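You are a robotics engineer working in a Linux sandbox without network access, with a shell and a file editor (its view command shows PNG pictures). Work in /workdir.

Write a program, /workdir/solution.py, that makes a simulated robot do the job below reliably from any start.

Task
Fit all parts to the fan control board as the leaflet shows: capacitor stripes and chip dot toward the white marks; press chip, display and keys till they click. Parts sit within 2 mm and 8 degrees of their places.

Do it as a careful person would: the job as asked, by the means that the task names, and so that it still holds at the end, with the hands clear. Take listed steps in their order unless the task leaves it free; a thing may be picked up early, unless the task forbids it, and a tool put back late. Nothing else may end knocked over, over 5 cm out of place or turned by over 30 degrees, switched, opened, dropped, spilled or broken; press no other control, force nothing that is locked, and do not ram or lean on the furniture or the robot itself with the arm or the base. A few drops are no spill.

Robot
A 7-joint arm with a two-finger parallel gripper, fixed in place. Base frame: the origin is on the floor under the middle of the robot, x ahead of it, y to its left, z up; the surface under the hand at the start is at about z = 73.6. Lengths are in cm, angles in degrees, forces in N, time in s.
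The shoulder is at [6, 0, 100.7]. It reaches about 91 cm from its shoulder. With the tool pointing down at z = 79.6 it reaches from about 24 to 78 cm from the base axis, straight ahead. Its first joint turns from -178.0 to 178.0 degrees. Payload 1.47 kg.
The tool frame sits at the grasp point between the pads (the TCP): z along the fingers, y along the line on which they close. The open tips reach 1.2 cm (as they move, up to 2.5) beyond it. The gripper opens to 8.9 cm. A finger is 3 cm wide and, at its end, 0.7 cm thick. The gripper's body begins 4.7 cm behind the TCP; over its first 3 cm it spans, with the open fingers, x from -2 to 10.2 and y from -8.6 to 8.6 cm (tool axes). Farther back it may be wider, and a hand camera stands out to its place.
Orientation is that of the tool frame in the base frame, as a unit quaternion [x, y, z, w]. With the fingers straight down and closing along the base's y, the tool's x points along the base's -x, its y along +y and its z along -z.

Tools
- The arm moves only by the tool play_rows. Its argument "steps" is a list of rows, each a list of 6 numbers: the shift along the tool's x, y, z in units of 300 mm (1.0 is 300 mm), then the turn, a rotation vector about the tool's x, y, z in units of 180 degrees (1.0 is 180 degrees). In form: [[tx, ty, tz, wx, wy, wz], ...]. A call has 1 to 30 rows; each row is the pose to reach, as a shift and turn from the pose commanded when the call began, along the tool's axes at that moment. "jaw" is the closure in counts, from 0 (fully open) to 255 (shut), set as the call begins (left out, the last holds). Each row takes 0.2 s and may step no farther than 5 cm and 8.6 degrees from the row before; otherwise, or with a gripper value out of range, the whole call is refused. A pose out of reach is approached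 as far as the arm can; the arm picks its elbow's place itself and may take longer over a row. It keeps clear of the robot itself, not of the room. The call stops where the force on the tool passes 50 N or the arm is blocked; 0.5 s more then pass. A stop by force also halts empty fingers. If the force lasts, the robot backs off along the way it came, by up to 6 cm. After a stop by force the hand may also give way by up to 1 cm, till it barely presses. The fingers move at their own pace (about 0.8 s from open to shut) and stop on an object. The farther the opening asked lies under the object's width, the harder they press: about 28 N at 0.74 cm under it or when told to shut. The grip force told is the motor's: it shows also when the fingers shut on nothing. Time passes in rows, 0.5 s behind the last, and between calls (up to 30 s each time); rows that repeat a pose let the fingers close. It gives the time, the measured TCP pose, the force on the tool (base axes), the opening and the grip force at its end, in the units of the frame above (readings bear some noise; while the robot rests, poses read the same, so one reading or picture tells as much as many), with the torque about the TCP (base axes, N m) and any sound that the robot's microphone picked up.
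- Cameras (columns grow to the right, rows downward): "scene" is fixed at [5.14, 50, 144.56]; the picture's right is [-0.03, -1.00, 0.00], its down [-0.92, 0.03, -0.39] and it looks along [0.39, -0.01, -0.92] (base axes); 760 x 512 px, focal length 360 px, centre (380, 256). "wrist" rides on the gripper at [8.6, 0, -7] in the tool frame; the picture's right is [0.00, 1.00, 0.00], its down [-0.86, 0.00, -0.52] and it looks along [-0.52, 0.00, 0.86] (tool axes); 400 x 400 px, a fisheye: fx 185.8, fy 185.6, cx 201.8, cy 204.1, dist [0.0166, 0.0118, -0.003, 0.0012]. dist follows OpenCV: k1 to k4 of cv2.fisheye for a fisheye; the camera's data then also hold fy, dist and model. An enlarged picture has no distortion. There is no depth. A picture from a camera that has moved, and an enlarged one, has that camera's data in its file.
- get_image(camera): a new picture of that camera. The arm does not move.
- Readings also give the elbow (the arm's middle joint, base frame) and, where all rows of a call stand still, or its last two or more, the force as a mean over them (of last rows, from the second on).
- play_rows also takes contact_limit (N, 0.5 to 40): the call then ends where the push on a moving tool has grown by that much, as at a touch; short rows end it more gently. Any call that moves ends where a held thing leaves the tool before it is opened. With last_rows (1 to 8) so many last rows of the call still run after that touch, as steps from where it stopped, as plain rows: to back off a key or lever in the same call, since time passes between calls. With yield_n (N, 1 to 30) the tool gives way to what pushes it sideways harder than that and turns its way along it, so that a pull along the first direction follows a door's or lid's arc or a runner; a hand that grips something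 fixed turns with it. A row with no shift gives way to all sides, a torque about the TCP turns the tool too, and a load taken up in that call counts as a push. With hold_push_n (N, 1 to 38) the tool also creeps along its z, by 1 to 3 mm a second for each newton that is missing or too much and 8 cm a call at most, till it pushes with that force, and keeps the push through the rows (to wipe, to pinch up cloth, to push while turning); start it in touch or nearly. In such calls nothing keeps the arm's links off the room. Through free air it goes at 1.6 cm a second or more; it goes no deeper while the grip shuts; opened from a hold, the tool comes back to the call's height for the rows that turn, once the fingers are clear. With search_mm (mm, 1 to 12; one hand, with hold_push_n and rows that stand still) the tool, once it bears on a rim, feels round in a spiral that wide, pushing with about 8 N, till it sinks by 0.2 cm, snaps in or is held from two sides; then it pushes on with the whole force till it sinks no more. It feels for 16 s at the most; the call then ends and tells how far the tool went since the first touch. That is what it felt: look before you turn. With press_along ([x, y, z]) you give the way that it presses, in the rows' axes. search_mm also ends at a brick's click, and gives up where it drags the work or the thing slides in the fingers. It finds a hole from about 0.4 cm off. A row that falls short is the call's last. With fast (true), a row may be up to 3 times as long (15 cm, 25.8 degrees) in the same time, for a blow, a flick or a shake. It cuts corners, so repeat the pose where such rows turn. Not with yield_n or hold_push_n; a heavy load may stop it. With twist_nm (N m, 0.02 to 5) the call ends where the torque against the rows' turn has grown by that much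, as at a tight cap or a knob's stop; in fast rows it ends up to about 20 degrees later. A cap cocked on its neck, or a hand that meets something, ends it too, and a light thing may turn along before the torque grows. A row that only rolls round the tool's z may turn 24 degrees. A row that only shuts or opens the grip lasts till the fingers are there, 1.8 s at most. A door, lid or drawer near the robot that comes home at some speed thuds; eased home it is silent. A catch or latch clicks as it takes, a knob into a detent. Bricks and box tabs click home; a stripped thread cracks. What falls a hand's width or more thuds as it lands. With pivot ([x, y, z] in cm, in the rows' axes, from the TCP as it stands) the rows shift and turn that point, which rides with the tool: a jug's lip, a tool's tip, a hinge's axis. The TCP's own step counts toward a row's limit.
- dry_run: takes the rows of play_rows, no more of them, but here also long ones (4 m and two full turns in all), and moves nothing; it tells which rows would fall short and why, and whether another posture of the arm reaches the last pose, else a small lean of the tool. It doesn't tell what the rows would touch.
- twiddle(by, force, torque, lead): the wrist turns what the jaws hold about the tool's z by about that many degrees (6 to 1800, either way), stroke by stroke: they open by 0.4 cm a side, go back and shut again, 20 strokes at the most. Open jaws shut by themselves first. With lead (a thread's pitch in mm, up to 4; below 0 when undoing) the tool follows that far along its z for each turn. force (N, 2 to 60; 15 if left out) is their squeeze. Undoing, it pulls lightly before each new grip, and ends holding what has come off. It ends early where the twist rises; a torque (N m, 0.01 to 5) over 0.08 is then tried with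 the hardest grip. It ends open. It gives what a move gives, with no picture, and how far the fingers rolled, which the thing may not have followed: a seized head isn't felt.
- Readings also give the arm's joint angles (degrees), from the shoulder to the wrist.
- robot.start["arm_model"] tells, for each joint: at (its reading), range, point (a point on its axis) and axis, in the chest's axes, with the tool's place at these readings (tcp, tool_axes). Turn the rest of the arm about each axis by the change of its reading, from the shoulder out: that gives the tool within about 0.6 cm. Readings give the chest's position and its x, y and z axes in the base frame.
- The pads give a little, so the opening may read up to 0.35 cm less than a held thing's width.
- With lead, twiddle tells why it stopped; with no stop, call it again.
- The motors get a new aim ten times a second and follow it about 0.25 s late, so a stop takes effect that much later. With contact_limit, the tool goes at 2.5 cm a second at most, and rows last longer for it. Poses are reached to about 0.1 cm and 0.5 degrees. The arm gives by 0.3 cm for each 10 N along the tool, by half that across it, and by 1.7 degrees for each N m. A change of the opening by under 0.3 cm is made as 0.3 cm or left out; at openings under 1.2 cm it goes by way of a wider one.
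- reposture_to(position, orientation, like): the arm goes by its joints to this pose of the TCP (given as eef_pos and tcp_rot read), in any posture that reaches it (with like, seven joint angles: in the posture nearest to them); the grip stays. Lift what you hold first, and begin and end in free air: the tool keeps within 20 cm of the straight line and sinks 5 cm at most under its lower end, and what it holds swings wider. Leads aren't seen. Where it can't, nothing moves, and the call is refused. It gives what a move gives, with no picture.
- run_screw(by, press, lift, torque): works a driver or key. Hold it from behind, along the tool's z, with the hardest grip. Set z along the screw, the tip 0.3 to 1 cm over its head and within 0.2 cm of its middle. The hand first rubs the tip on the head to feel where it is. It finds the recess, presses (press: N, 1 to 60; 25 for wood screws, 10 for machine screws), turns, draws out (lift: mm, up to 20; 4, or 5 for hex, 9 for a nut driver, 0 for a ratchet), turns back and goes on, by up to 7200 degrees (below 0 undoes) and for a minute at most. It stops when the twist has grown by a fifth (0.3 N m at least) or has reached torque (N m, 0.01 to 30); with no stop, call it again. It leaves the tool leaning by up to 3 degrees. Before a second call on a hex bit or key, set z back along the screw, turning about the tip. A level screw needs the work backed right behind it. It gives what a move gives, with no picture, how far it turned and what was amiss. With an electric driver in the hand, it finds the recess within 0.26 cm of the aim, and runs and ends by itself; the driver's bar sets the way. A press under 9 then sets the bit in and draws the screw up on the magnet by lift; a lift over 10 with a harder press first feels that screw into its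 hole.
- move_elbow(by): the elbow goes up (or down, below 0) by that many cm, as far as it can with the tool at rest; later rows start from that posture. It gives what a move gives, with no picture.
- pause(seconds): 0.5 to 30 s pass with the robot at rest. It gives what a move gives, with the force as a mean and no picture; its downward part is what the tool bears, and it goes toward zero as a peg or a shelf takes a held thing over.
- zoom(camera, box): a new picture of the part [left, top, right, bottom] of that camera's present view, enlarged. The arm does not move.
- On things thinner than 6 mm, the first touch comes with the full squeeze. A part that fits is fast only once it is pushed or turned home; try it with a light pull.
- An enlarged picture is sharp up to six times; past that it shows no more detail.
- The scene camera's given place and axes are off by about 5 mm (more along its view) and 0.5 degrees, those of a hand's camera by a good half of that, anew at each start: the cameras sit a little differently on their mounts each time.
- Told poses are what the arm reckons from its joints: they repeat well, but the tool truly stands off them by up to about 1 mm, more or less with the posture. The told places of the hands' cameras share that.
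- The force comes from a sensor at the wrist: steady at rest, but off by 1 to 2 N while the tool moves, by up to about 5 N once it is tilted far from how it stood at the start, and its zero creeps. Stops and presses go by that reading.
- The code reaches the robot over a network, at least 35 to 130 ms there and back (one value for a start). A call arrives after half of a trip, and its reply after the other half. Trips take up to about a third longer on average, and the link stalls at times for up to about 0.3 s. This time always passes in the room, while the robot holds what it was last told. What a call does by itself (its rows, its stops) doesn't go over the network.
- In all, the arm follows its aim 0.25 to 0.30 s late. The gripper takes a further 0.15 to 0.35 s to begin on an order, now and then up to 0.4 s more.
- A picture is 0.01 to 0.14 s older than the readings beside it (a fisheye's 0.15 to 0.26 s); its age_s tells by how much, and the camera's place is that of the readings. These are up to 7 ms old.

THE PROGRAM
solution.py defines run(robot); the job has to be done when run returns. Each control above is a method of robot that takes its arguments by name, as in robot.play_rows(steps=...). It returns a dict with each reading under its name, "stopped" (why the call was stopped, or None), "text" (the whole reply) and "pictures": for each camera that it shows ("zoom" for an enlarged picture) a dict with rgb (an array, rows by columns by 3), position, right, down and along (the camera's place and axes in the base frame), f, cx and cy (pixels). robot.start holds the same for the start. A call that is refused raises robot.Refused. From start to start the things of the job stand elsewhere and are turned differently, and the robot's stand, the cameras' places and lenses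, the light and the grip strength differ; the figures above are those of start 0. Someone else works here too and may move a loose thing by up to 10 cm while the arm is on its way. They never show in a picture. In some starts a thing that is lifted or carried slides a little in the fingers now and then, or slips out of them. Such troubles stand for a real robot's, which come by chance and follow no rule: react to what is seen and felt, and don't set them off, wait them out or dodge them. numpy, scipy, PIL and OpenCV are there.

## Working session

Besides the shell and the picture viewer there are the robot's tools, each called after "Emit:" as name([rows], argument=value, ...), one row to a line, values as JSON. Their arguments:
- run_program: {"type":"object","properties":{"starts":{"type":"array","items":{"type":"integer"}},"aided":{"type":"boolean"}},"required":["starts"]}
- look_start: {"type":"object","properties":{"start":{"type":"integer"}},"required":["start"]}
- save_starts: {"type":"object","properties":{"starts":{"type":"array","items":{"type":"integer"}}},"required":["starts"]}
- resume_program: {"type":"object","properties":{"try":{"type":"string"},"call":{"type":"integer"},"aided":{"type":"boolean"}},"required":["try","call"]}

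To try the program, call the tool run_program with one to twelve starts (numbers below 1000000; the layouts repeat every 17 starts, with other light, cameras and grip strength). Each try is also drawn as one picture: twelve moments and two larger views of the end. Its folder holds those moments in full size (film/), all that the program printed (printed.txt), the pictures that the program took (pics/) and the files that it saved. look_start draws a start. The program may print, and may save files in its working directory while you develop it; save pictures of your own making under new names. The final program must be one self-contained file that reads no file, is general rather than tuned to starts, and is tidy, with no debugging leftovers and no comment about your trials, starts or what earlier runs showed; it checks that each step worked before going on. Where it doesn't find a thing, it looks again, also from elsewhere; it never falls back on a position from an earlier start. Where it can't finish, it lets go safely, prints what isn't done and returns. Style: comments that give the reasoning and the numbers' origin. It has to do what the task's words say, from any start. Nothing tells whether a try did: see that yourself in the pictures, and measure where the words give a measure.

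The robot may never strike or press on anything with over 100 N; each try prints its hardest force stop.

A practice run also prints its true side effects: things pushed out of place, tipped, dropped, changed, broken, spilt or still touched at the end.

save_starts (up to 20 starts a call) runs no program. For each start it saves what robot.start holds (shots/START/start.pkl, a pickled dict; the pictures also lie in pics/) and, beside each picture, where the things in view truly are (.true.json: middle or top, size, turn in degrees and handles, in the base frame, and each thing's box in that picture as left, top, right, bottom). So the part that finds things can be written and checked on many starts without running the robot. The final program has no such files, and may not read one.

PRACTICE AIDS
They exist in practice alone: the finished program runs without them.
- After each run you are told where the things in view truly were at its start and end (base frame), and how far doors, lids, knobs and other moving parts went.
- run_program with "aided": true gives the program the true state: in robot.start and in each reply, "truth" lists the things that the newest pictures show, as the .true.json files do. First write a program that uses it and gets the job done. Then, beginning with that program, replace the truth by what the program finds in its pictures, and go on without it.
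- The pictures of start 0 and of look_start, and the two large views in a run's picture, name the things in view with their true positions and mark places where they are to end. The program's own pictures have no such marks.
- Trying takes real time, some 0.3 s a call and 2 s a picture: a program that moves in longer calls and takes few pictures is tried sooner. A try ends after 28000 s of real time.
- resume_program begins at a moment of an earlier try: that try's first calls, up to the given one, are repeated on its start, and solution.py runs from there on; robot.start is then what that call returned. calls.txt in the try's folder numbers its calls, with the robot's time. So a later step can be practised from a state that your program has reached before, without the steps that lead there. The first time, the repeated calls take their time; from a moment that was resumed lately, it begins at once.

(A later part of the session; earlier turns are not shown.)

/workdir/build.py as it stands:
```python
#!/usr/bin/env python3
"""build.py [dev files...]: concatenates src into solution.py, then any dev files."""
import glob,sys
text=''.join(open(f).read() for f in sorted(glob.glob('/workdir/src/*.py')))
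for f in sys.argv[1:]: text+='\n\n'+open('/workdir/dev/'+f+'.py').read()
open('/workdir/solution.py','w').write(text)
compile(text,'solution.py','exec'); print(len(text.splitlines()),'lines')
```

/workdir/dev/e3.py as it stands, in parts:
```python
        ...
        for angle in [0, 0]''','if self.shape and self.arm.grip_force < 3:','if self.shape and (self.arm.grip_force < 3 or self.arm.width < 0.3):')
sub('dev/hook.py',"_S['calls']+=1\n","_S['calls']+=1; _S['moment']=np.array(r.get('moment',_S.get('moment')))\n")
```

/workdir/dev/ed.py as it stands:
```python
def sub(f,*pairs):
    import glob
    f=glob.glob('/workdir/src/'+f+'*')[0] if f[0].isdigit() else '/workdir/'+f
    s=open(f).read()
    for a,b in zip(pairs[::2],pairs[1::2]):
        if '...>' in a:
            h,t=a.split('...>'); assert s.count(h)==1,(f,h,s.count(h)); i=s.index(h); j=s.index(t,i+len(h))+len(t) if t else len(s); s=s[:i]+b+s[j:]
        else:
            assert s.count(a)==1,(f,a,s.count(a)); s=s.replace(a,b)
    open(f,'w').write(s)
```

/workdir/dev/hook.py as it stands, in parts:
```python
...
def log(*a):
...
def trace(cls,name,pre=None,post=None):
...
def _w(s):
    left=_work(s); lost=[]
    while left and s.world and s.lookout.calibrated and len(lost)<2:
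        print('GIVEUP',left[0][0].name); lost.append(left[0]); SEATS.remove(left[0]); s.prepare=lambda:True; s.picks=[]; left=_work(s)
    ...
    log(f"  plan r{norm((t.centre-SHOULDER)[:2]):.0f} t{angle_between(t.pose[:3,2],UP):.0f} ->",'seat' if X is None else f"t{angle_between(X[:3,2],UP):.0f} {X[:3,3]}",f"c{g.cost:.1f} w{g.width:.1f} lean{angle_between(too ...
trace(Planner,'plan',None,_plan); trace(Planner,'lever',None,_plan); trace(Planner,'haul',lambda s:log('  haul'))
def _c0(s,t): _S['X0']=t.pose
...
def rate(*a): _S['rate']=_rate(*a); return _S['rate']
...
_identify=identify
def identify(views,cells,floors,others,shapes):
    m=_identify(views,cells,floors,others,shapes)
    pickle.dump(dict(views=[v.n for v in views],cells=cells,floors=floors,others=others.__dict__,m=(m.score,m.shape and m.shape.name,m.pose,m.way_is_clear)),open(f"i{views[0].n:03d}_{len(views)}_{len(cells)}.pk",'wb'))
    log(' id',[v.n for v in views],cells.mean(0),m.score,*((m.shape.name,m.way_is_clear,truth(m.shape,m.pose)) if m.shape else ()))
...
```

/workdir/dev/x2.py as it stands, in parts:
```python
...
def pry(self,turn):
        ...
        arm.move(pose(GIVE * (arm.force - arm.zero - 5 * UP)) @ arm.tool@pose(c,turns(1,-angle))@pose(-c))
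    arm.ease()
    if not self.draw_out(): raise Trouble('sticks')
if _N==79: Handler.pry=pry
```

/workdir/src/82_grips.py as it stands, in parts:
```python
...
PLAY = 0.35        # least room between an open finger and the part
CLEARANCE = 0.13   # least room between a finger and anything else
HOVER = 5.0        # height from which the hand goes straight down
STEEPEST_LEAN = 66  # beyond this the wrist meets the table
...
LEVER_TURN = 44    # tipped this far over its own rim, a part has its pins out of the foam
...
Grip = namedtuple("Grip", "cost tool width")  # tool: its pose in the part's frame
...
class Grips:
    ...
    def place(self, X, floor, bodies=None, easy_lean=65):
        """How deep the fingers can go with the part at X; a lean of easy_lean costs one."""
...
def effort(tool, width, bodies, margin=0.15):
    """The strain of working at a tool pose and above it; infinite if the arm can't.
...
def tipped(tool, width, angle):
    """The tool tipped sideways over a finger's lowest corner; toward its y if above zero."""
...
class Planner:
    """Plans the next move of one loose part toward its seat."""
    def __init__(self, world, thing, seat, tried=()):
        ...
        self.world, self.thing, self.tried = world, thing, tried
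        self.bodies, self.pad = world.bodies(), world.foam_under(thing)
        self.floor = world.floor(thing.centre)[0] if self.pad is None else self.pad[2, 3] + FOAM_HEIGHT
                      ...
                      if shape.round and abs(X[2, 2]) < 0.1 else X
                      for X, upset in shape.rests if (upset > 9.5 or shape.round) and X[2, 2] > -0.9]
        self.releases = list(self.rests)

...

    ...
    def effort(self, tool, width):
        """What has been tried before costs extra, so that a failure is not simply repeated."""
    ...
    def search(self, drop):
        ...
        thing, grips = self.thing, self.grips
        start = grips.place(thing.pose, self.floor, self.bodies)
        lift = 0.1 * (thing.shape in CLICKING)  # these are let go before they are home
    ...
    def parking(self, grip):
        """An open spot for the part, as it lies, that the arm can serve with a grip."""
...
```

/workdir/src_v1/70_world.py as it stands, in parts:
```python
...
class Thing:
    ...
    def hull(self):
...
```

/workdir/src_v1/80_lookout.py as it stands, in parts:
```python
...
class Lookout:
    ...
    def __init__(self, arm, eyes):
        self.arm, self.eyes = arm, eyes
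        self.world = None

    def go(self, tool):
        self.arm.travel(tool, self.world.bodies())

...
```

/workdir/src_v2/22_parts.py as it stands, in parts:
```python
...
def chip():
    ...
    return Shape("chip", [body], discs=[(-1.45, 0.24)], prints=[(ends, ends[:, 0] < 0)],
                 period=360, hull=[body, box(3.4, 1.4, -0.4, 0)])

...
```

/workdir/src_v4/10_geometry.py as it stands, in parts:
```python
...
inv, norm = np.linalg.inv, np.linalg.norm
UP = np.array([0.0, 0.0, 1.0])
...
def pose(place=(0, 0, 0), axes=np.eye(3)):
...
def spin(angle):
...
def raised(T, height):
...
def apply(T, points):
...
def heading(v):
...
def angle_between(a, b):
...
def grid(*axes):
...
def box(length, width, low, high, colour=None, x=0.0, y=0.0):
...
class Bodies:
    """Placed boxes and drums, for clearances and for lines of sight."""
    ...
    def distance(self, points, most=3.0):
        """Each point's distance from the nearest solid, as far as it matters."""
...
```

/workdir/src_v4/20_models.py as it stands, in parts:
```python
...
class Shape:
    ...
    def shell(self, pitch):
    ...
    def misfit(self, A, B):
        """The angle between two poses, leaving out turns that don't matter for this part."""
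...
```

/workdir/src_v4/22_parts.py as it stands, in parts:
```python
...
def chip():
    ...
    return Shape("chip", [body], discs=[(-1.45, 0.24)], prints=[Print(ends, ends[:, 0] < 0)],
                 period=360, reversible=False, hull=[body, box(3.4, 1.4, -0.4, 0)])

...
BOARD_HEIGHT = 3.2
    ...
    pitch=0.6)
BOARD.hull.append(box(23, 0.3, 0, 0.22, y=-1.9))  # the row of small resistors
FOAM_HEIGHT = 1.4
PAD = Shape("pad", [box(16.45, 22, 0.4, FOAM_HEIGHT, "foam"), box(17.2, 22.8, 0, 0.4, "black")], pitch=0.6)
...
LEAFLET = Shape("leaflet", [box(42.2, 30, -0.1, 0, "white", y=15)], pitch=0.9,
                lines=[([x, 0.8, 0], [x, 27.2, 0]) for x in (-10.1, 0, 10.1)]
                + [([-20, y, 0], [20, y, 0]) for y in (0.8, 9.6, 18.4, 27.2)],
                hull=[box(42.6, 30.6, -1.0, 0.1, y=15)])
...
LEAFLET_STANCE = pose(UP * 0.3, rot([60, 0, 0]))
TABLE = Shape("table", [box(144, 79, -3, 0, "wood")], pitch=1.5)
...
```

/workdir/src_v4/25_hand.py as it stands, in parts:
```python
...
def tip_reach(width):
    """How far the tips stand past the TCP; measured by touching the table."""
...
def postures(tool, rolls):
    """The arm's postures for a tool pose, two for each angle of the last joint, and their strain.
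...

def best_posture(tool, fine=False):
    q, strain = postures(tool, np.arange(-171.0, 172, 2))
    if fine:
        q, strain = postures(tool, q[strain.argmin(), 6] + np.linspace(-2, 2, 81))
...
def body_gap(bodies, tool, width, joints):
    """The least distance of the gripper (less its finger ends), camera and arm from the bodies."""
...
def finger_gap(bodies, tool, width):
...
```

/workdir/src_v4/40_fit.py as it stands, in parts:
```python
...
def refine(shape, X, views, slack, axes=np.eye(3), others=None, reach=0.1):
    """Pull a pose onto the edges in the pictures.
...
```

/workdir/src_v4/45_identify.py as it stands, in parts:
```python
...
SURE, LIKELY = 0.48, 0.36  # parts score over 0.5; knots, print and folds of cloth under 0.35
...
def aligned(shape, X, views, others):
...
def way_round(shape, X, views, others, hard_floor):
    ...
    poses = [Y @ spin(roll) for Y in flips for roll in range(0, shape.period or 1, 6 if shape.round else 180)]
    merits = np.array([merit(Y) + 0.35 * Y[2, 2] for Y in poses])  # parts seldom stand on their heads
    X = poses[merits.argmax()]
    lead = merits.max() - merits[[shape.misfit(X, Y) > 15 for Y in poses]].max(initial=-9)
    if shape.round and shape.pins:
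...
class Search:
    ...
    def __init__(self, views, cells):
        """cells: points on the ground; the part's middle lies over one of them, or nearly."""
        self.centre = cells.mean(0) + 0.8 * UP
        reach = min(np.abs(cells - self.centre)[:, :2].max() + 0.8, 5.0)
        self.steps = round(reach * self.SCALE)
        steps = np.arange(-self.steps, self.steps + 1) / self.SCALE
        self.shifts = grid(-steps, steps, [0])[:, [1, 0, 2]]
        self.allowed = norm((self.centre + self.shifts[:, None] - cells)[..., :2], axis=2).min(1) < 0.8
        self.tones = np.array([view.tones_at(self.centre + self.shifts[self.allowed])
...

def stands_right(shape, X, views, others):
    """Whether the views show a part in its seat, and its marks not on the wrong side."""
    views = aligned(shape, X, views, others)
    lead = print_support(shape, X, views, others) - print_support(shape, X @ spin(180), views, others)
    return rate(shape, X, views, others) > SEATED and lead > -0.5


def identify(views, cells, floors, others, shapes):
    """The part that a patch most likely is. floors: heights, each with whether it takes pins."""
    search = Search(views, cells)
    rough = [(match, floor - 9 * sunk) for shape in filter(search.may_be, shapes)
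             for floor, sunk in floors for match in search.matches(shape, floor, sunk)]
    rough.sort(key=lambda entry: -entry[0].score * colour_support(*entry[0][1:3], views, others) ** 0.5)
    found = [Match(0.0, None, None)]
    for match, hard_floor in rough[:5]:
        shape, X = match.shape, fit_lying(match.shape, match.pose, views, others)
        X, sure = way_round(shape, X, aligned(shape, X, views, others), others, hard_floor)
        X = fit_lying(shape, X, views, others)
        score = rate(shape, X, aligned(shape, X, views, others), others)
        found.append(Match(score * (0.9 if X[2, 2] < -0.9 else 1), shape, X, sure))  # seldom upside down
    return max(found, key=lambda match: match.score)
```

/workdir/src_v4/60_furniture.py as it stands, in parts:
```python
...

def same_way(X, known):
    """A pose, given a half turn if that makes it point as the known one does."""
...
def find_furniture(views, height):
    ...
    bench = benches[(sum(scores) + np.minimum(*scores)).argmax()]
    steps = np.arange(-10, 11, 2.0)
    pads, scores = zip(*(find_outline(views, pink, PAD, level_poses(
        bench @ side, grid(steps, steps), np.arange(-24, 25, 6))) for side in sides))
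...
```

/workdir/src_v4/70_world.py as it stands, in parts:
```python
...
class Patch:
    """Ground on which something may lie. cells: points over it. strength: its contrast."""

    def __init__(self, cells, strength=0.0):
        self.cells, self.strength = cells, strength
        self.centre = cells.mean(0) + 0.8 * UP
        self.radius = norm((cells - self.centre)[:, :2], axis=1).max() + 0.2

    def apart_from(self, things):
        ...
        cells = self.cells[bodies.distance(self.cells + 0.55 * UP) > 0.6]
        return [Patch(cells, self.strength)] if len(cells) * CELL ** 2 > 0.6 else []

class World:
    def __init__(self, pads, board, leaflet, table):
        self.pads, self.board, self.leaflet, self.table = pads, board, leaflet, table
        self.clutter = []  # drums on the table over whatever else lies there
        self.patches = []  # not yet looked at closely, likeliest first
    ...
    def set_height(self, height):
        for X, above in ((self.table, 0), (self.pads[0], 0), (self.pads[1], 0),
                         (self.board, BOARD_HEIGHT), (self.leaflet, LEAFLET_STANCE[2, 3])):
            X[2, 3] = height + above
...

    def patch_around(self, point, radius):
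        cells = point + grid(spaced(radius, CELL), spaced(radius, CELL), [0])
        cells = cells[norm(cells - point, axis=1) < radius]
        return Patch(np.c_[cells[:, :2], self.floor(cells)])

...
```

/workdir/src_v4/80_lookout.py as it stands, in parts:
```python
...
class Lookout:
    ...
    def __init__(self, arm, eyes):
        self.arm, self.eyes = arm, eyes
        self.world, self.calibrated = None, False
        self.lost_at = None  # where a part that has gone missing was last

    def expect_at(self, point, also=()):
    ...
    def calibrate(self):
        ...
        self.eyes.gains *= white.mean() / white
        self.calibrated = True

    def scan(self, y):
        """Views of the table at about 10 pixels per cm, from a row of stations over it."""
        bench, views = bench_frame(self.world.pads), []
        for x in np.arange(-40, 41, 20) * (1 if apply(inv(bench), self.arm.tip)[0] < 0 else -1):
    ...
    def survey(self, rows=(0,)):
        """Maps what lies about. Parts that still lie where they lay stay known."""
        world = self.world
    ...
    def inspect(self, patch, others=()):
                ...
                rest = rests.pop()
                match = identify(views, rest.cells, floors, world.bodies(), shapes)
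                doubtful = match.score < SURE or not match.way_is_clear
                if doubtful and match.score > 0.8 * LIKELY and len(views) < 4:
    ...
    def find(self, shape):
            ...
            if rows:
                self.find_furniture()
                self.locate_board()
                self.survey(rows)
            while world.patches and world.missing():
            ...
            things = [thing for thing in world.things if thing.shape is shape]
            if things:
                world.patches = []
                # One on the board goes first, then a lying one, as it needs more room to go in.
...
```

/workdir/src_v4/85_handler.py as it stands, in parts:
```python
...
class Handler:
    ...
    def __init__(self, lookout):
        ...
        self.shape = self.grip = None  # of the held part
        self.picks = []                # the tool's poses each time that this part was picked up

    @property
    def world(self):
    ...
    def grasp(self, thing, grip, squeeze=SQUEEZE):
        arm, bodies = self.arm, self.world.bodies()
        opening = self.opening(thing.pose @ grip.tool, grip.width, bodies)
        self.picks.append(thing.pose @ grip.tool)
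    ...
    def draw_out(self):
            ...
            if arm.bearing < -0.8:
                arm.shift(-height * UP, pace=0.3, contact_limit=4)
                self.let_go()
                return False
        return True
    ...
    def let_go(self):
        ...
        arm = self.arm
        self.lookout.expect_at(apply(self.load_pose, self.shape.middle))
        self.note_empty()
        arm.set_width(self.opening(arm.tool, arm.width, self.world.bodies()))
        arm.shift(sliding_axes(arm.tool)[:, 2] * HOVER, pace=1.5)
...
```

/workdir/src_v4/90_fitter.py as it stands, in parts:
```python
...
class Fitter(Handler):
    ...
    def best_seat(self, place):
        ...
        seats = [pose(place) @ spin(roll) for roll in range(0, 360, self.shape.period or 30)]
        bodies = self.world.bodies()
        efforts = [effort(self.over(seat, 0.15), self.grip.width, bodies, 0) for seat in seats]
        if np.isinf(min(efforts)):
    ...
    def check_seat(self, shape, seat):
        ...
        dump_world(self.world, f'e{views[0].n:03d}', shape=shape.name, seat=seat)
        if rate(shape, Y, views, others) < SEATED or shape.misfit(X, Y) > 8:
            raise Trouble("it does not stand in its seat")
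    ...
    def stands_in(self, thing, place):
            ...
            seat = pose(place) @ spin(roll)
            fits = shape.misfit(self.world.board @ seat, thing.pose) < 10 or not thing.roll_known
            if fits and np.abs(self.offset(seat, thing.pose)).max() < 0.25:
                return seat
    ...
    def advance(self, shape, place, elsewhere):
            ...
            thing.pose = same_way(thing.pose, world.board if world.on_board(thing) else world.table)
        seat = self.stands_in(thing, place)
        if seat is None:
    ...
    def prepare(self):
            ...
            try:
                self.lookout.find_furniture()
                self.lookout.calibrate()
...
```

```bash
cd /workdir/dev && cat > e1.py <<'E'
from ed import sub
sub('22','period=360, reversible=False, hull=[body, box(3.4','period=360, hull=[body, box(3.4',
 'BOARD.hull.append(box(23, 0.3, 0, 0.22, y=-1.9))  # the row of small resistors',
 '# The row of small resistors, and the space under the board.\nBOARD.hull += [box(23, 0.3, 0, 0.22, y=-1.9), box(25, 10.6, -2.75, -0.2)]')
sub('45',
'def way_round(shape, X, views, others, hard_floor):...>"""\n    def','''def way_round(shape, X, views, others, hard_floor, axis):
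    """The likeliest of the poses that have the same outline, and whether it clearly leads.

    axis: the way in which the part's top is expected to point.
    """
    def''',
'merit(Y) + 0.35 * Y[2, 2] for Y in poses])  # parts seldom stand on their heads','merit(Y) + 0.35 * Y[:3, 2] @ axis for Y in poses])',
'''        """cells: points on the ground; the part's middle lies over one of them, or nearly."""
        self.centre = cells.mean(0) + 0.8 * UP
        reach = min(np.abs(cells - self.centre)[:, :2].max() + 0.8, 5.0)''',
'''        """cells: points on the ground; the part's middle lies over one of them, or nearly."""
        self.centre = cells.mean(0) + 0.8 * UP
        slack = 0.8 if len(cells) * CELL ** 2 > 3 else 1.4  # a small patch may be just one end of it
        reach = min(np.abs(cells - self.centre)[:, :2].max() + slack, 5.0)''',
'axis=2).min(1) < 0.8','axis=2).min(1) < slack',
'def stands_right(...>','''def stands_right(shape, X, views, others):
    """Whether the views show a part straight in its seat, and its marks not on the wrong side."""
    Y = refine(shape, X, views, [0.15, 0.15, 0.15, 6, 6, 3], others=others, reach=0.15)
    views = aligned(shape, X, views, others)
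    lead = print_support(shape, X, views, others) - print_support(shape, X @ spin(180), views, others)
    return rate(shape, X, views, others) > SEATED and lead > -0.5 and angle_between(Y[:3, 2], UP) < 5


def buried(shape, X, others):
    """The share of a part that would lie inside other things, whose dark rims pass for parts."""
    core = shape.middle + grid(*[(-0.6, 0, 0.6)] * 3) * [*shape.half[:2], shape.height / 2]
    return np.mean(others.distance(apply(X, core)) < 0)


def identify(views, cells, floors, others, shapes, axis):
    """The part that a patch most likely is. floors: heights, each with whether it takes pins."""
    search = Search(views, cells)
    rough = [(match, floor - 9 * sunk) for shape in filter(search.may_be, shapes)
             for floor, sunk in floors for match in search.matches(shape, floor, sunk)
             if buried(shape, match.pose, others) < 0.3]
    rough.sort(key=lambda entry: -entry[0].score * colour_support(*entry[0][1:3], views, others) ** 0.5)
    found = [Match(0.0, None, None)]
    for match, hard_floor in rough[:5]:
        shape, X = match.shape, fit_lying(match.shape, match.pose, views, others)
        X, sure = way_round(shape, X, aligned(shape, X, views, others), others, hard_floor, axis)
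        X = fit_lying(shape, X, views, others)
        if buried(shape, X, others) < 0.05:
            score = rate(shape, X, aligned(shape, X, views, others), others)
            found.append(Match(score * (0.9 if X[:3, 2] @ axis < -0.9 else 1), shape, X, sure))
    return max(found, key=lambda match: match.score)
''')
sub('70','''    """Ground on which something may lie. cells: points over it. strength: its contrast."""

    def __init__(self, cells, strength=0.0):
        self.cells, self.strength = cells, strength''','''    """Ground on which something may lie.

    cells: points over it. strength: its contrast. axis: where the part's top likely points.
    """

    def __init__(self, cells, strength=0.0, axis=UP):
        self.cells, self.strength, self.axis = cells, strength, axis''',
'Patch(cells, self.strength)]','Patch(cells, self.strength, self.axis)]',
'''        self.clutter = []  #''','''        self.bench = bench_frame(pads)
        self.clutter = []  #''',
'''    def seated(self, but=None):...>is not but]''','''    def seated(self, but=None, berth=0.0):
        return [(self.board @ X, [solid._replace(half=solid.half + berth) for solid in shape.hull])
                for shape, X in self.fitted.values() if X is not but]''',
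'''    def bodies(self, but=None):...>self.loose())''','''    def bodies(self, but=None, berth=0.0):
        """All that is in the way. but: a seat whose part is left out. berth: added to fitted parts."""
        return Bodies(self.furniture() + self.seated(but, berth) + self.loose())''',
'''        pads = [X for X in self.pads...>else None''','''        X = thing.pose
        pad = min(self.pads, key=lambda pad: norm((pad - X)[:3, 3]))
        sunk = thing.shape.pins and X[2, 2] > 0.8 and abs((X - pad)[2, 3] - FOAM_HEIGHT) < 0.65
        return pad if sunk else None

    def shift_pad(self, pad, way):
        for thing in self.things:
            if (np.abs(apply(inv(pad), thing.centre)[:2]) < PAD.half[:2]).all():
                thing.pose = pose(way) @ thing.pose
        pad[:3, 3] += way''',
'def patch_around(self, point, radius):','def patch_around(self, point, radius, **traits):',
'self.floor(cells)])','self.floor(cells)], **traits)')
sub('60','''def same_way(X''','''def find_pad(views, near):
    steps = np.arange(-12, 13, 2.0)
    pad, score = find_outline(views, pink, PAD, level_poses(near, grid(steps, steps), np.arange(-36, 37, 6)))
    if score < 0.12:
        raise Trouble("a foam pad is not in sight")
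    return pad


def find_leaflet(views, bench):
    leaflet, score = find_outline(views, printed, LEAFLET, level_poses(
        bench, grid(np.arange(-15, 16, 3), np.arange(11, 32, 2)), np.arange(-24, 25, 4)), LEAFLET_STANCE)
    if score < 0.06:
        raise Trouble("the leaflet is not in sight")
    return leaflet


def same_way(X''',
'''    steps = np.arange(-10, 11, 2.0)
    pads, scores...>leaflet, table''','''    pads = [find_pad(views, bench @ side) for side in sides]
    bench = bench_frame(pads)
    table, _ = find_outline(views, plain, TABLE, level_poses(
        bench, grid(np.arange(-24, 25, 2), np.arange(4, 25, 2)), np.arange(-8, 9, 2)))
    return pads, find_board(views, bench), find_leaflet(views, bench), table''')
sub('80','''        self.world, self.calibrated = None, False
        self.lost_at = None  # where a part that has gone missing was last
''','''        self.world = None
        self.lost_at = None  # where a part that has gone missing was last
        self.unseen = 0      # how many parts a search of the table has failed to find
''',
'''    def expect_at(self, point, also=()):...>*also]''','''    def expect_at(self, point, also=(), axis=UP):
        """A part that is no longer known is first looked for here."""
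        self.lost_at = point
        self.world.patches = [self.world.patch_around(point, 2.8, axis=axis), *also]''',
'''    def find_furniture(self):...>BOARD_HEIGHT)
''','''    def look_around(self, search):
        """Runs a search on wide views; if it fails, on more of them."""
        views = self.wide_views([-15, 30, 75])
        try:
            return search(views)
        except Trouble:
            return search(views + self.wide_views([-45, 10, 50, 100]))

    def discover(self):
        self.world = World(*self.look_around(lambda views: find_furniture(views, TABLE_HEIGHT)))
        self.world.set_height(self.world.board[2, 3] - BOARD_HEIGHT)

    def rediscover(self):
        """Finds again what someone may have moved. What isn't seen now is taken to have stayed."""
        world = self.world

        def search(views):
            world.pads = [find_pad(views, X) for X in world.pads]
            world.leaflet = find_leaflet(views, world.bench)

        with suppress(Trouble):
            self.look_around(search)
        world.set_height(world.table[2, 3])
        self.locate_board()
''',
'        self.calibrated = True\n','',
'bench, views = bench_frame(self.world.pads), []','bench, views = self.world.bench, []',
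'''        """Maps what lies about. Parts that still lie where they lay stay known."""''','''        """Maps what lies about. Known parts that don't show in it are looked at again."""''',
'''        world.things = [thing for thing in world.things if any(...>patches)]
''','''        for thing in list(world.things):
            if all(norm((patch.cells - thing.centre)[:, :2], axis=1).min() > 0.5 for patch in patches):
                world.things.remove(thing)
                patches.append(world.patch_around(thing.centre, 1.0, strength=1.5))
''',
'''match = identify(views, rest.cells, floors, world.bodies(), shapes)
                doubtful''','''match = identify(views, rest.cells, floors, world.bodies(), shapes, rest.axis)
                doubtful''',
'''match = identify(views, rest.cells, floors, world.bodies(), shapes)
                thing = Thing(*match[:3])...>world.things.append(thing)''','''match = identify(views, rest.cells, floors, world.bodies(), shapes, rest.axis)
                if match.score > LIKELY:
                    world.things.append(Thing(*match[:3]))''',
'''                self.find_furniture()
                self.locate_board()
''','''                self.rediscover()
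''',
'''            if things:
                world.patches = []''','''            if things and (rows or world.missing() <= self.unseen):
                world.patches, self.unseen = [], world.missing()''')
sub('70','''        for X, above in ((self.table, 0), (self.pads[0], 0), (self.pads[1], 0),
                         (self.board''','''        for X, above in (*((X, 0) for X in (self.table, self.bench, *self.pads)),
                         (self.board''')
sub('25','''def best_posture(tool, fine=False):
    q, strain = postures(tool, np.arange(-171.0, 172, 2))
''','''def best_posture(tool, fine=False, like=None):
    """like: a posture from which the arm has to get there in a straight move."""
    q, strain = postures(tool, np.arange(-171.0, 172, 2))
    if like is not None:
        strain[np.abs(q - like).max(1) > 35] = np.inf
''')
sub('82','''HOVER = 5.0 ''','''BERTH = 0.25       # and this much more around fitted parts, which tilt at a touch
HOVER = 5.0 ''',
'''    total, postures = 0.0, []...>else np.inf
''','''    total, joints = 0.0, None
    for T in (raised(tool, HOVER), tool):
        joints, strain = best_posture(T, like=joints)
        if strain > 3.5 - 8 * margin:
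            return np.inf
        gap = body_gap(bodies, T, width + 2 * PLAY, joints)
        if gap < 0.25 + margin or min(finger_gap(bodies, T, width + p) for p in (0, 2 * PLAY)) < margin - 0.2:
            return np.inf
        total += 0.4 * strain + 0.2 / gap
    return total
''',
'self.bodies, self.pad = world.bodies(), world','self.bodies, self.pad = world.bodies(berth=BERTH), world',
'if (upset > 9.5 or shape.round) and X[2, 2] > -0.9]','if (upset > 9.5 or shape.round) and (shape.pins or X[2, 2] > -0.9)]',
'''        start = grips.place(thing.pose, self.floor, self.bodies)''','''        # The tips may graze the foam, which gives half as much bite again on a chip.
        on_foam = abs(self.floor - self.world.table[2, 3] - FOAM_HEIGHT) < 0.01
        start = grips.place(thing.pose, self.floor - 0.1 * on_foam, self.bodies)''',
'''    def lever(self):...>self.parking(grip), turn
''','''    def towing(self):
        """How far the pad has to be drawn in for an upright hand to get at the part."""
        tip = np.r_[self.thing.centre[:2], self.floor + tip_reach(0) + HOVER]
        for way in np.outer(np.arange(0, -9, -1), self.pad[:3, 1]):
            if best_posture(pose(tip + way, leaning(azimuth_of(tip + way))))[1] < 0.5:
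                break
        return way

    def lever(self):
        """For a part that sticks in the foam: a grip with the tips on the foam, and the angle by
        which the hand has room to tip it over.

        Tipped along the slits and toward the middle of the pad, it moves the pad least.
        """
        shape, X, pad = self.thing.shape, self.thing.pose, self.pad
        best = (np.inf, None, 0)
        for yaw, lean, twist, side in product(range(0, 360, 15 if shape.round else 90),
                                              (0, 5, 10, 20), (0, 180), (-1, 1)):
            axes = leaning(heading((pad if shape.round else X)[:3, 0]) + yaw, lean)
            width = np.ptp(apply(X, shape.shell(0.25)) @ axes[:, 1])
            # A leaning finger bites deepest next to its lower corner.
            tool = (pose([*self.thing.centre[:2], self.floor + 0.5 * axes[2, 0]], axes)
                    @ pose([min(lean, 1), 0, -tip_reach(width)]) @ spin(twist))
            way = side * tool[:3, 1]
            cost = lean / 4 + 3 * abs(way @ pad[:3, 1]) + 0.1 * way @ (X - pad)[:3, 3]
            for angle in np.array([1, 0, 0.5]) * side * LEVER_TURN:
                if cost < best[0]:
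                    cost += self.effort(raised(tipped(tool, width, angle), 0.3), width)
            best = min(best, (cost, Grip(cost, inv(X) @ tool, width), side * LEVER_TURN),
                       key=lambda entry: entry[0])
        if np.isinf(best[0]):
            raise Trouble("it sticks in the foam, and there is no room to lever it out")
        return best[1:]
''')
sub('85','arm, bodies = self.arm, self.world.bodies()\n        opening','arm, bodies = self.arm, self.world.bodies(berth=BERTH)\n        opening',
'''contact_limit=4)
                self.let_go()
                return False''','''contact_limit=4)
                return False''',
'''        arm.ease()
        if not self.draw_out():
            raise Trouble("it sticks in the foam")
''','''
    def tow(self, pad, way):
        """Slides a pad over the table along with the hand."""
        self.arm.shift(way, pace=0.4, contact_limit=15)
        self.world.shift_pad(pad, way)
        self.towed = self.towed + way

    def unstick(self, thing, place):
        """Levers the held part out of the foam. That takes a deep, upright grip, for which a
        far pad is drawn nearer by the part, and afterwards slid back by the finger tips."""
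        planner = Planner(self.world, thing, place)
        way = planner.towing()
        self.tow(planner.pad, way)
        self.let_go()
        thing.pose = pose(way) @ thing.pose
        grip, turn = Planner(self.world, thing, place, self.picks).lever()
        self.grasp(thing, grip, squeeze=grip.width)
        self.pry(turn)
        self.tow(planner.pad, -self.towed)
        self.arm.ease()
        if not self.draw_out():
            self.let_go()
            raise Trouble("it sticks in the foam")
''',
'''was picked up
''','''was picked up
        self.towed = 0 * UP            # how far a pad has been drawn from its place
''',
'''        self.lookout.expect_at(apply(self.load_pose, self.shape.middle))''','''        self.lookout.expect_at(apply(self.load_pose, self.shape.middle), axis=self.load_pose[:3, 2])''',
'self.opening(arm.tool, arm.width, self.world.bodies())','self.opening(arm.tool, arm.width, self.world.bodies(berth=BERTH))')
sub('90','''        bodies = self.world.bodies()
        efforts = [effort(self.over''','''        bodies = self.world.bodies(berth=BERTH)
        efforts = [effort(self.over''',
'shape.misfit(X, Y) > 8','shape.misfit(X, Y) > 15',
'thing.pose) < 10 or not thing.roll_known','thing.pose) < 15 or not thing.roll_known',
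'.max() < 0.25:','.max() < 0.3:',
'seat = self.stands_in(thing, place)','seat = None if elsewhere else self.stands_in(thing, place)',
'''                grip, rest, turn = planner.lever()...>self.lift(forced=stuck)
''','''                self.unstick(thing, place)
                rest = planner.parking(self.grip)
            self.lift(forced=stuck)
''',
'self.lookout.find_furniture()','self.lookout.discover()')
sub('dev/hook.py','s.world and s.lookout.calibrated and','s.world and s.world.things and',"trace(Planner,'lever',None,_plan);","trace(Planner,'lever',None,lambda r,s:log('  lever',r[0].cost,r[1],'lean',angle_between((s.thing.pose@r[0].tool)[:3,2],-UP),(s.thing.pose@r[0].tool)[:3,1]@s.pad[:3,:3]*np.sign(r[1]))); trace(Handler,'tow',None,lambda r,s,p,w:log('  tow',w,s.arm.force-s.arm.zero,s.arm.width));",
'others,shapes):\n    m=_identify(views,cells,floors,others,shapes)','others,shapes,axis):\n    m=_identify(views,cells,floors,others,shapes,axis)','floors=floors,','floors=floors,axis=axis,')
E
python3 e1.py; cat x2.py | head -40
```

```text
import os
_N=int(os.getcwd().split('start')[-1]); WAY,OFF={11:((0,-1),1.15),28:((.87,-.5),1.15),45:((-.87,.5),1.15),62:((.5,-.87),1.15),79:((.87,-.5),.3),96:((.87,-.5),.6)}[_N]
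def _survey(s,*a):
    if a: raise StopIteration
    T=s.arm.robot.start['truth']; w=s.world
    C=[('buzz',18.2,67.1),('purple',55.2,30.0),('buzz',23.6,76.8),('buzz',56.6,43.3),('purple',46.1,-21.5)]
    if _N in(29,63): C=[('yellow',57.3,29)]
    t=[t for c in C for t in T if c[0] in t['name'] and norm(np.array(t['centre'][:2])-c[1:3])<2.5 and t['tilt']<20][0]
    near=[u for u in T if u['name'] in TN and norm(np.subtract(u['centre'],t['centre']))<8]
    w.patches=[w.patch_around(np.array(u['centre']),1.0) for u in near]
    shape=TN[t['name']]; seat=[e for e in SEATS if e[0] is shape][0]; SEATS.remove(seat); SEATS.insert(0,seat)
    s.find(shape); w.things.sort(key=lambda u:norm(u.centre-t['centre']))
    def stop(*a,**k): raise StopIteration
    trace(Handler,'set_down',stop); trace(Fitter,'press',stop)
    def stop2(f,*a,**k):
        _S['k']=_S.get('k',0)+1
        if _S['k']>1: raise StopIteration
    trace(Fitter,'advance',stop2)
Lookout.survey=_survey
def _m(r,a,*x,**k):
    f=sys._getframe(2)
    if f.f_code.co_name=='pry':
        h=f.f_locals['self']; _S['j']=_S.get('j',0)+1; X=h.load_pose
        if _S['j']%2==1:
            h.eyes.look(apply(X,h.shape.middle),3)
            log('   pry',(a.force-a.zero).round(),(100*_S['moment']+np.cross(a.tool[:3,3]-X[:3,3],a.force-a.zero)).round(),a.grip_force,a.width,truth(h.shape,X))
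trace(Arm,'move',None,_m)

def pry(self,turn):
    arm=self.arm; side=-np.sign(arm.tool[2,0]); c=np.array([side*1.5,0,tip_reach(arm.width)])
    for angle in [0]+[side*3]*10:
        arm.move(pose(GIVE * (arm.force - arm.zero - 5 * UP)) @ arm.tool@pose(c,turns(1,-angle))@pose(-c))
    arm.ease()
    if not self.draw_out(): raise Trouble('sticks')
if _N==79: Handler.pry=pry
```

```bash
cd /workdir && python3 build.py hook && python3 -m pyflakes solution.py; wc -l src/*.py; ls dev runs; cat dev/x2.py
```

```text
2844 lines
    15 src/00_head.py
   145 src/10_geometry.py
   149 src/20_models.py
   144 src/22_parts.py
   118 src/25_hand.py
   141 src/30_view.py
    79 src/40_fit.py
   220 src/45_identify.py
   175 src/50_arm.py
    42 src/55_eyes.py
   121 src/60_furniture.py
    89 src/62_board.py
   107 src/64_patches.py
   117 src/70_world.py
   293 src/80_lookout.py
   345 src/82_grips.py
   195 src/85_handler.py
   249 src/90_fitter.py
  2744 total
dev:
ba.py
base0.py
base1.py
base2.py
cal0.py
cal14.pk
cal9.pk
cal9b.pk
common.py
dims.py
dims2.py
e1.py
e2.py
e3.py
e4.py
e5.py
ed.py
h1.pk
h1.py
h2.pk
h2.py
h3.py
hook.py
id0.pk
id1.pk
k1.py
k2.py
lg
lg.sh
mont.py
p1.py
p2.py
p3.py
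p4.py
p5.py
p6.py
poses.pk
q1.py
q2.py
q3.py
q4.py
q5.py
q6.py
q7.py
q8.py
r1.py
r10.py
r11.py
r2.py
r3.py
r4.py
r5.py
r6.py
r7.py
r8.py
r9.py
res.py
s1.py
s2.py
s3.py
src_old
t1.py
t10.py
t11.py
t12.py
t2.py
t3.py
t3b.py
t4.py
t5.py
t6.py
t7.pk
t7.py
t8.py
t9.py
tr.sh
u1.py
u2.py
u3.py
u4.py
u5.py
u6.pk
u6.py
u7.py
u8.py
x1.py
x2.py

runs:
002_start0
003_start3
005_start14
005_start9
006_start9
007_start9
008_start9
009_start9
010_start9
011_start9
012_start0
012_start1
012_start10
012_start11
012_start12
012_start2
012_start3
012_start4
012_start5
012_start6
012_start7
012_start8
013_start0
013_start4
013_start7
013_start9
014_start0
014_start20
014_start21
014_start22
014_start24
014_start25
014_start27
014_start28
014_start29
014_start31
014_start32
014_start33
015_start24
016_start1
016_start13
016_start2
016_start22
016_start25
016_start26
016_start33
016_start6
017_start13
018_start1
018_start5
018_start8
018_start9
019_start9
020_start1
020_start2
021_start12
021_start14
021_start18
021_start4
022_start10
022_start12
022_start13
023_start10
023_start12
023_start13
024_start10
024_start12
024_start13
024_start5
025_start10
025_start11
025_start12
025_start13
025_start29
025_start5
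026_start10
026_start11
026_start12
026_start13
026_start22
026_start27
026_start28
026_start29
026_start30
026_start5
027_start11
027_start12
027_start13
027_start28
028_start11
028_start28
028_start45
028_start62
028_start79
028_start96
029_start34
029_start37
029_start39
029_start40
029_start41
029_start42
029_start44
029_start45
029_start46
029_start47
029_start49
029_start50
import os
_N=int(os.getcwd().split('start')[-1]); WAY,OFF={11:((0,-1),1.15),28:((.87,-.5),1.15),45:((-.87,.5),1.15),62:((.5,-.87),1.15),79:((.87,-.5),.3),96:((.87,-.5),.6)}[_N]
def _survey(s,*a):
    if a: raise StopIteration
    T=s.arm.robot.start['truth']; w=s.world
    C=[('buzz',18.2,67.1),('purple',55.2,30.0),('buzz',23.6,76.8),('buzz',56.6,43.3),('purple',46.1,-21.5)]
    if _N in(29,63): C=[('yellow',57.3,29)]
    t=[t for c in C for t in T if c[0] in t['name'] and norm(np.array(t['centre'][:2])-c[1:3])<2.5 and t['tilt']<20][0]
    near=[u for u in T if u['name'] in TN and norm(np.subtract(u['centre'],t['centre']))<8]
    w.patches=[w.patch_around(np.array(u['centre']),1.0) for u in near]
    shape=TN[t['name']]; seat=[e for e in SEATS if e[0] is shape][0]; SEATS.remove(seat); SEATS.insert(0,seat)
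    s.find(shape); w.things.sort(key=lambda u:norm(u.centre-t['centre']))
    def stop(*a,**k): raise StopIteration
    trace(Handler,'set_down',stop); trace(Fitter,'press',stop)
    def stop2(f,*a,**k):
        _S['k']=_S.get('k',0)+1
        if _S['k']>1: raise StopIteration
    trace(Fitter,'advance',stop2)
Lookout.survey=_survey
def _m(r,a,*x,**k):
    f=sys._getframe(2)
    if f.f_code.co_name=='pry':
        h=f.f_locals['self']; _S['j']=_S.get('j',0)+1; X=h.load_pose
        if _S['j']%2==1:
            h.eyes.look(apply(X,h.shape.middle),3)
            log('   pry',(a.force-a.zero).round(),(100*_S['moment']+np.cross(a.tool[:3,3]-X[:3,3],a.force-a.zero)).round(),a.grip_force,a.width,truth(h.shape,X))
trace(Arm,'move',None,_m)

def pry(self,turn):
    arm=self.arm; side=-np.sign(arm.tool[2,0]); c=np.array([side*1.5,0,tip_reach(arm.width)])
    for angle in [0]+[side*3]*10:
        arm.move(pose(GIVE * (arm.force - arm.zero - 5 * UP)) @ arm.tool@pose(c,turns(1,-angle))@pose(-c))
    arm.ease()
    if not self.draw_out(): raise Trouble('sticks')
if _N==79: Handler.pry=pry
python3.13: No module named pyflakes
```

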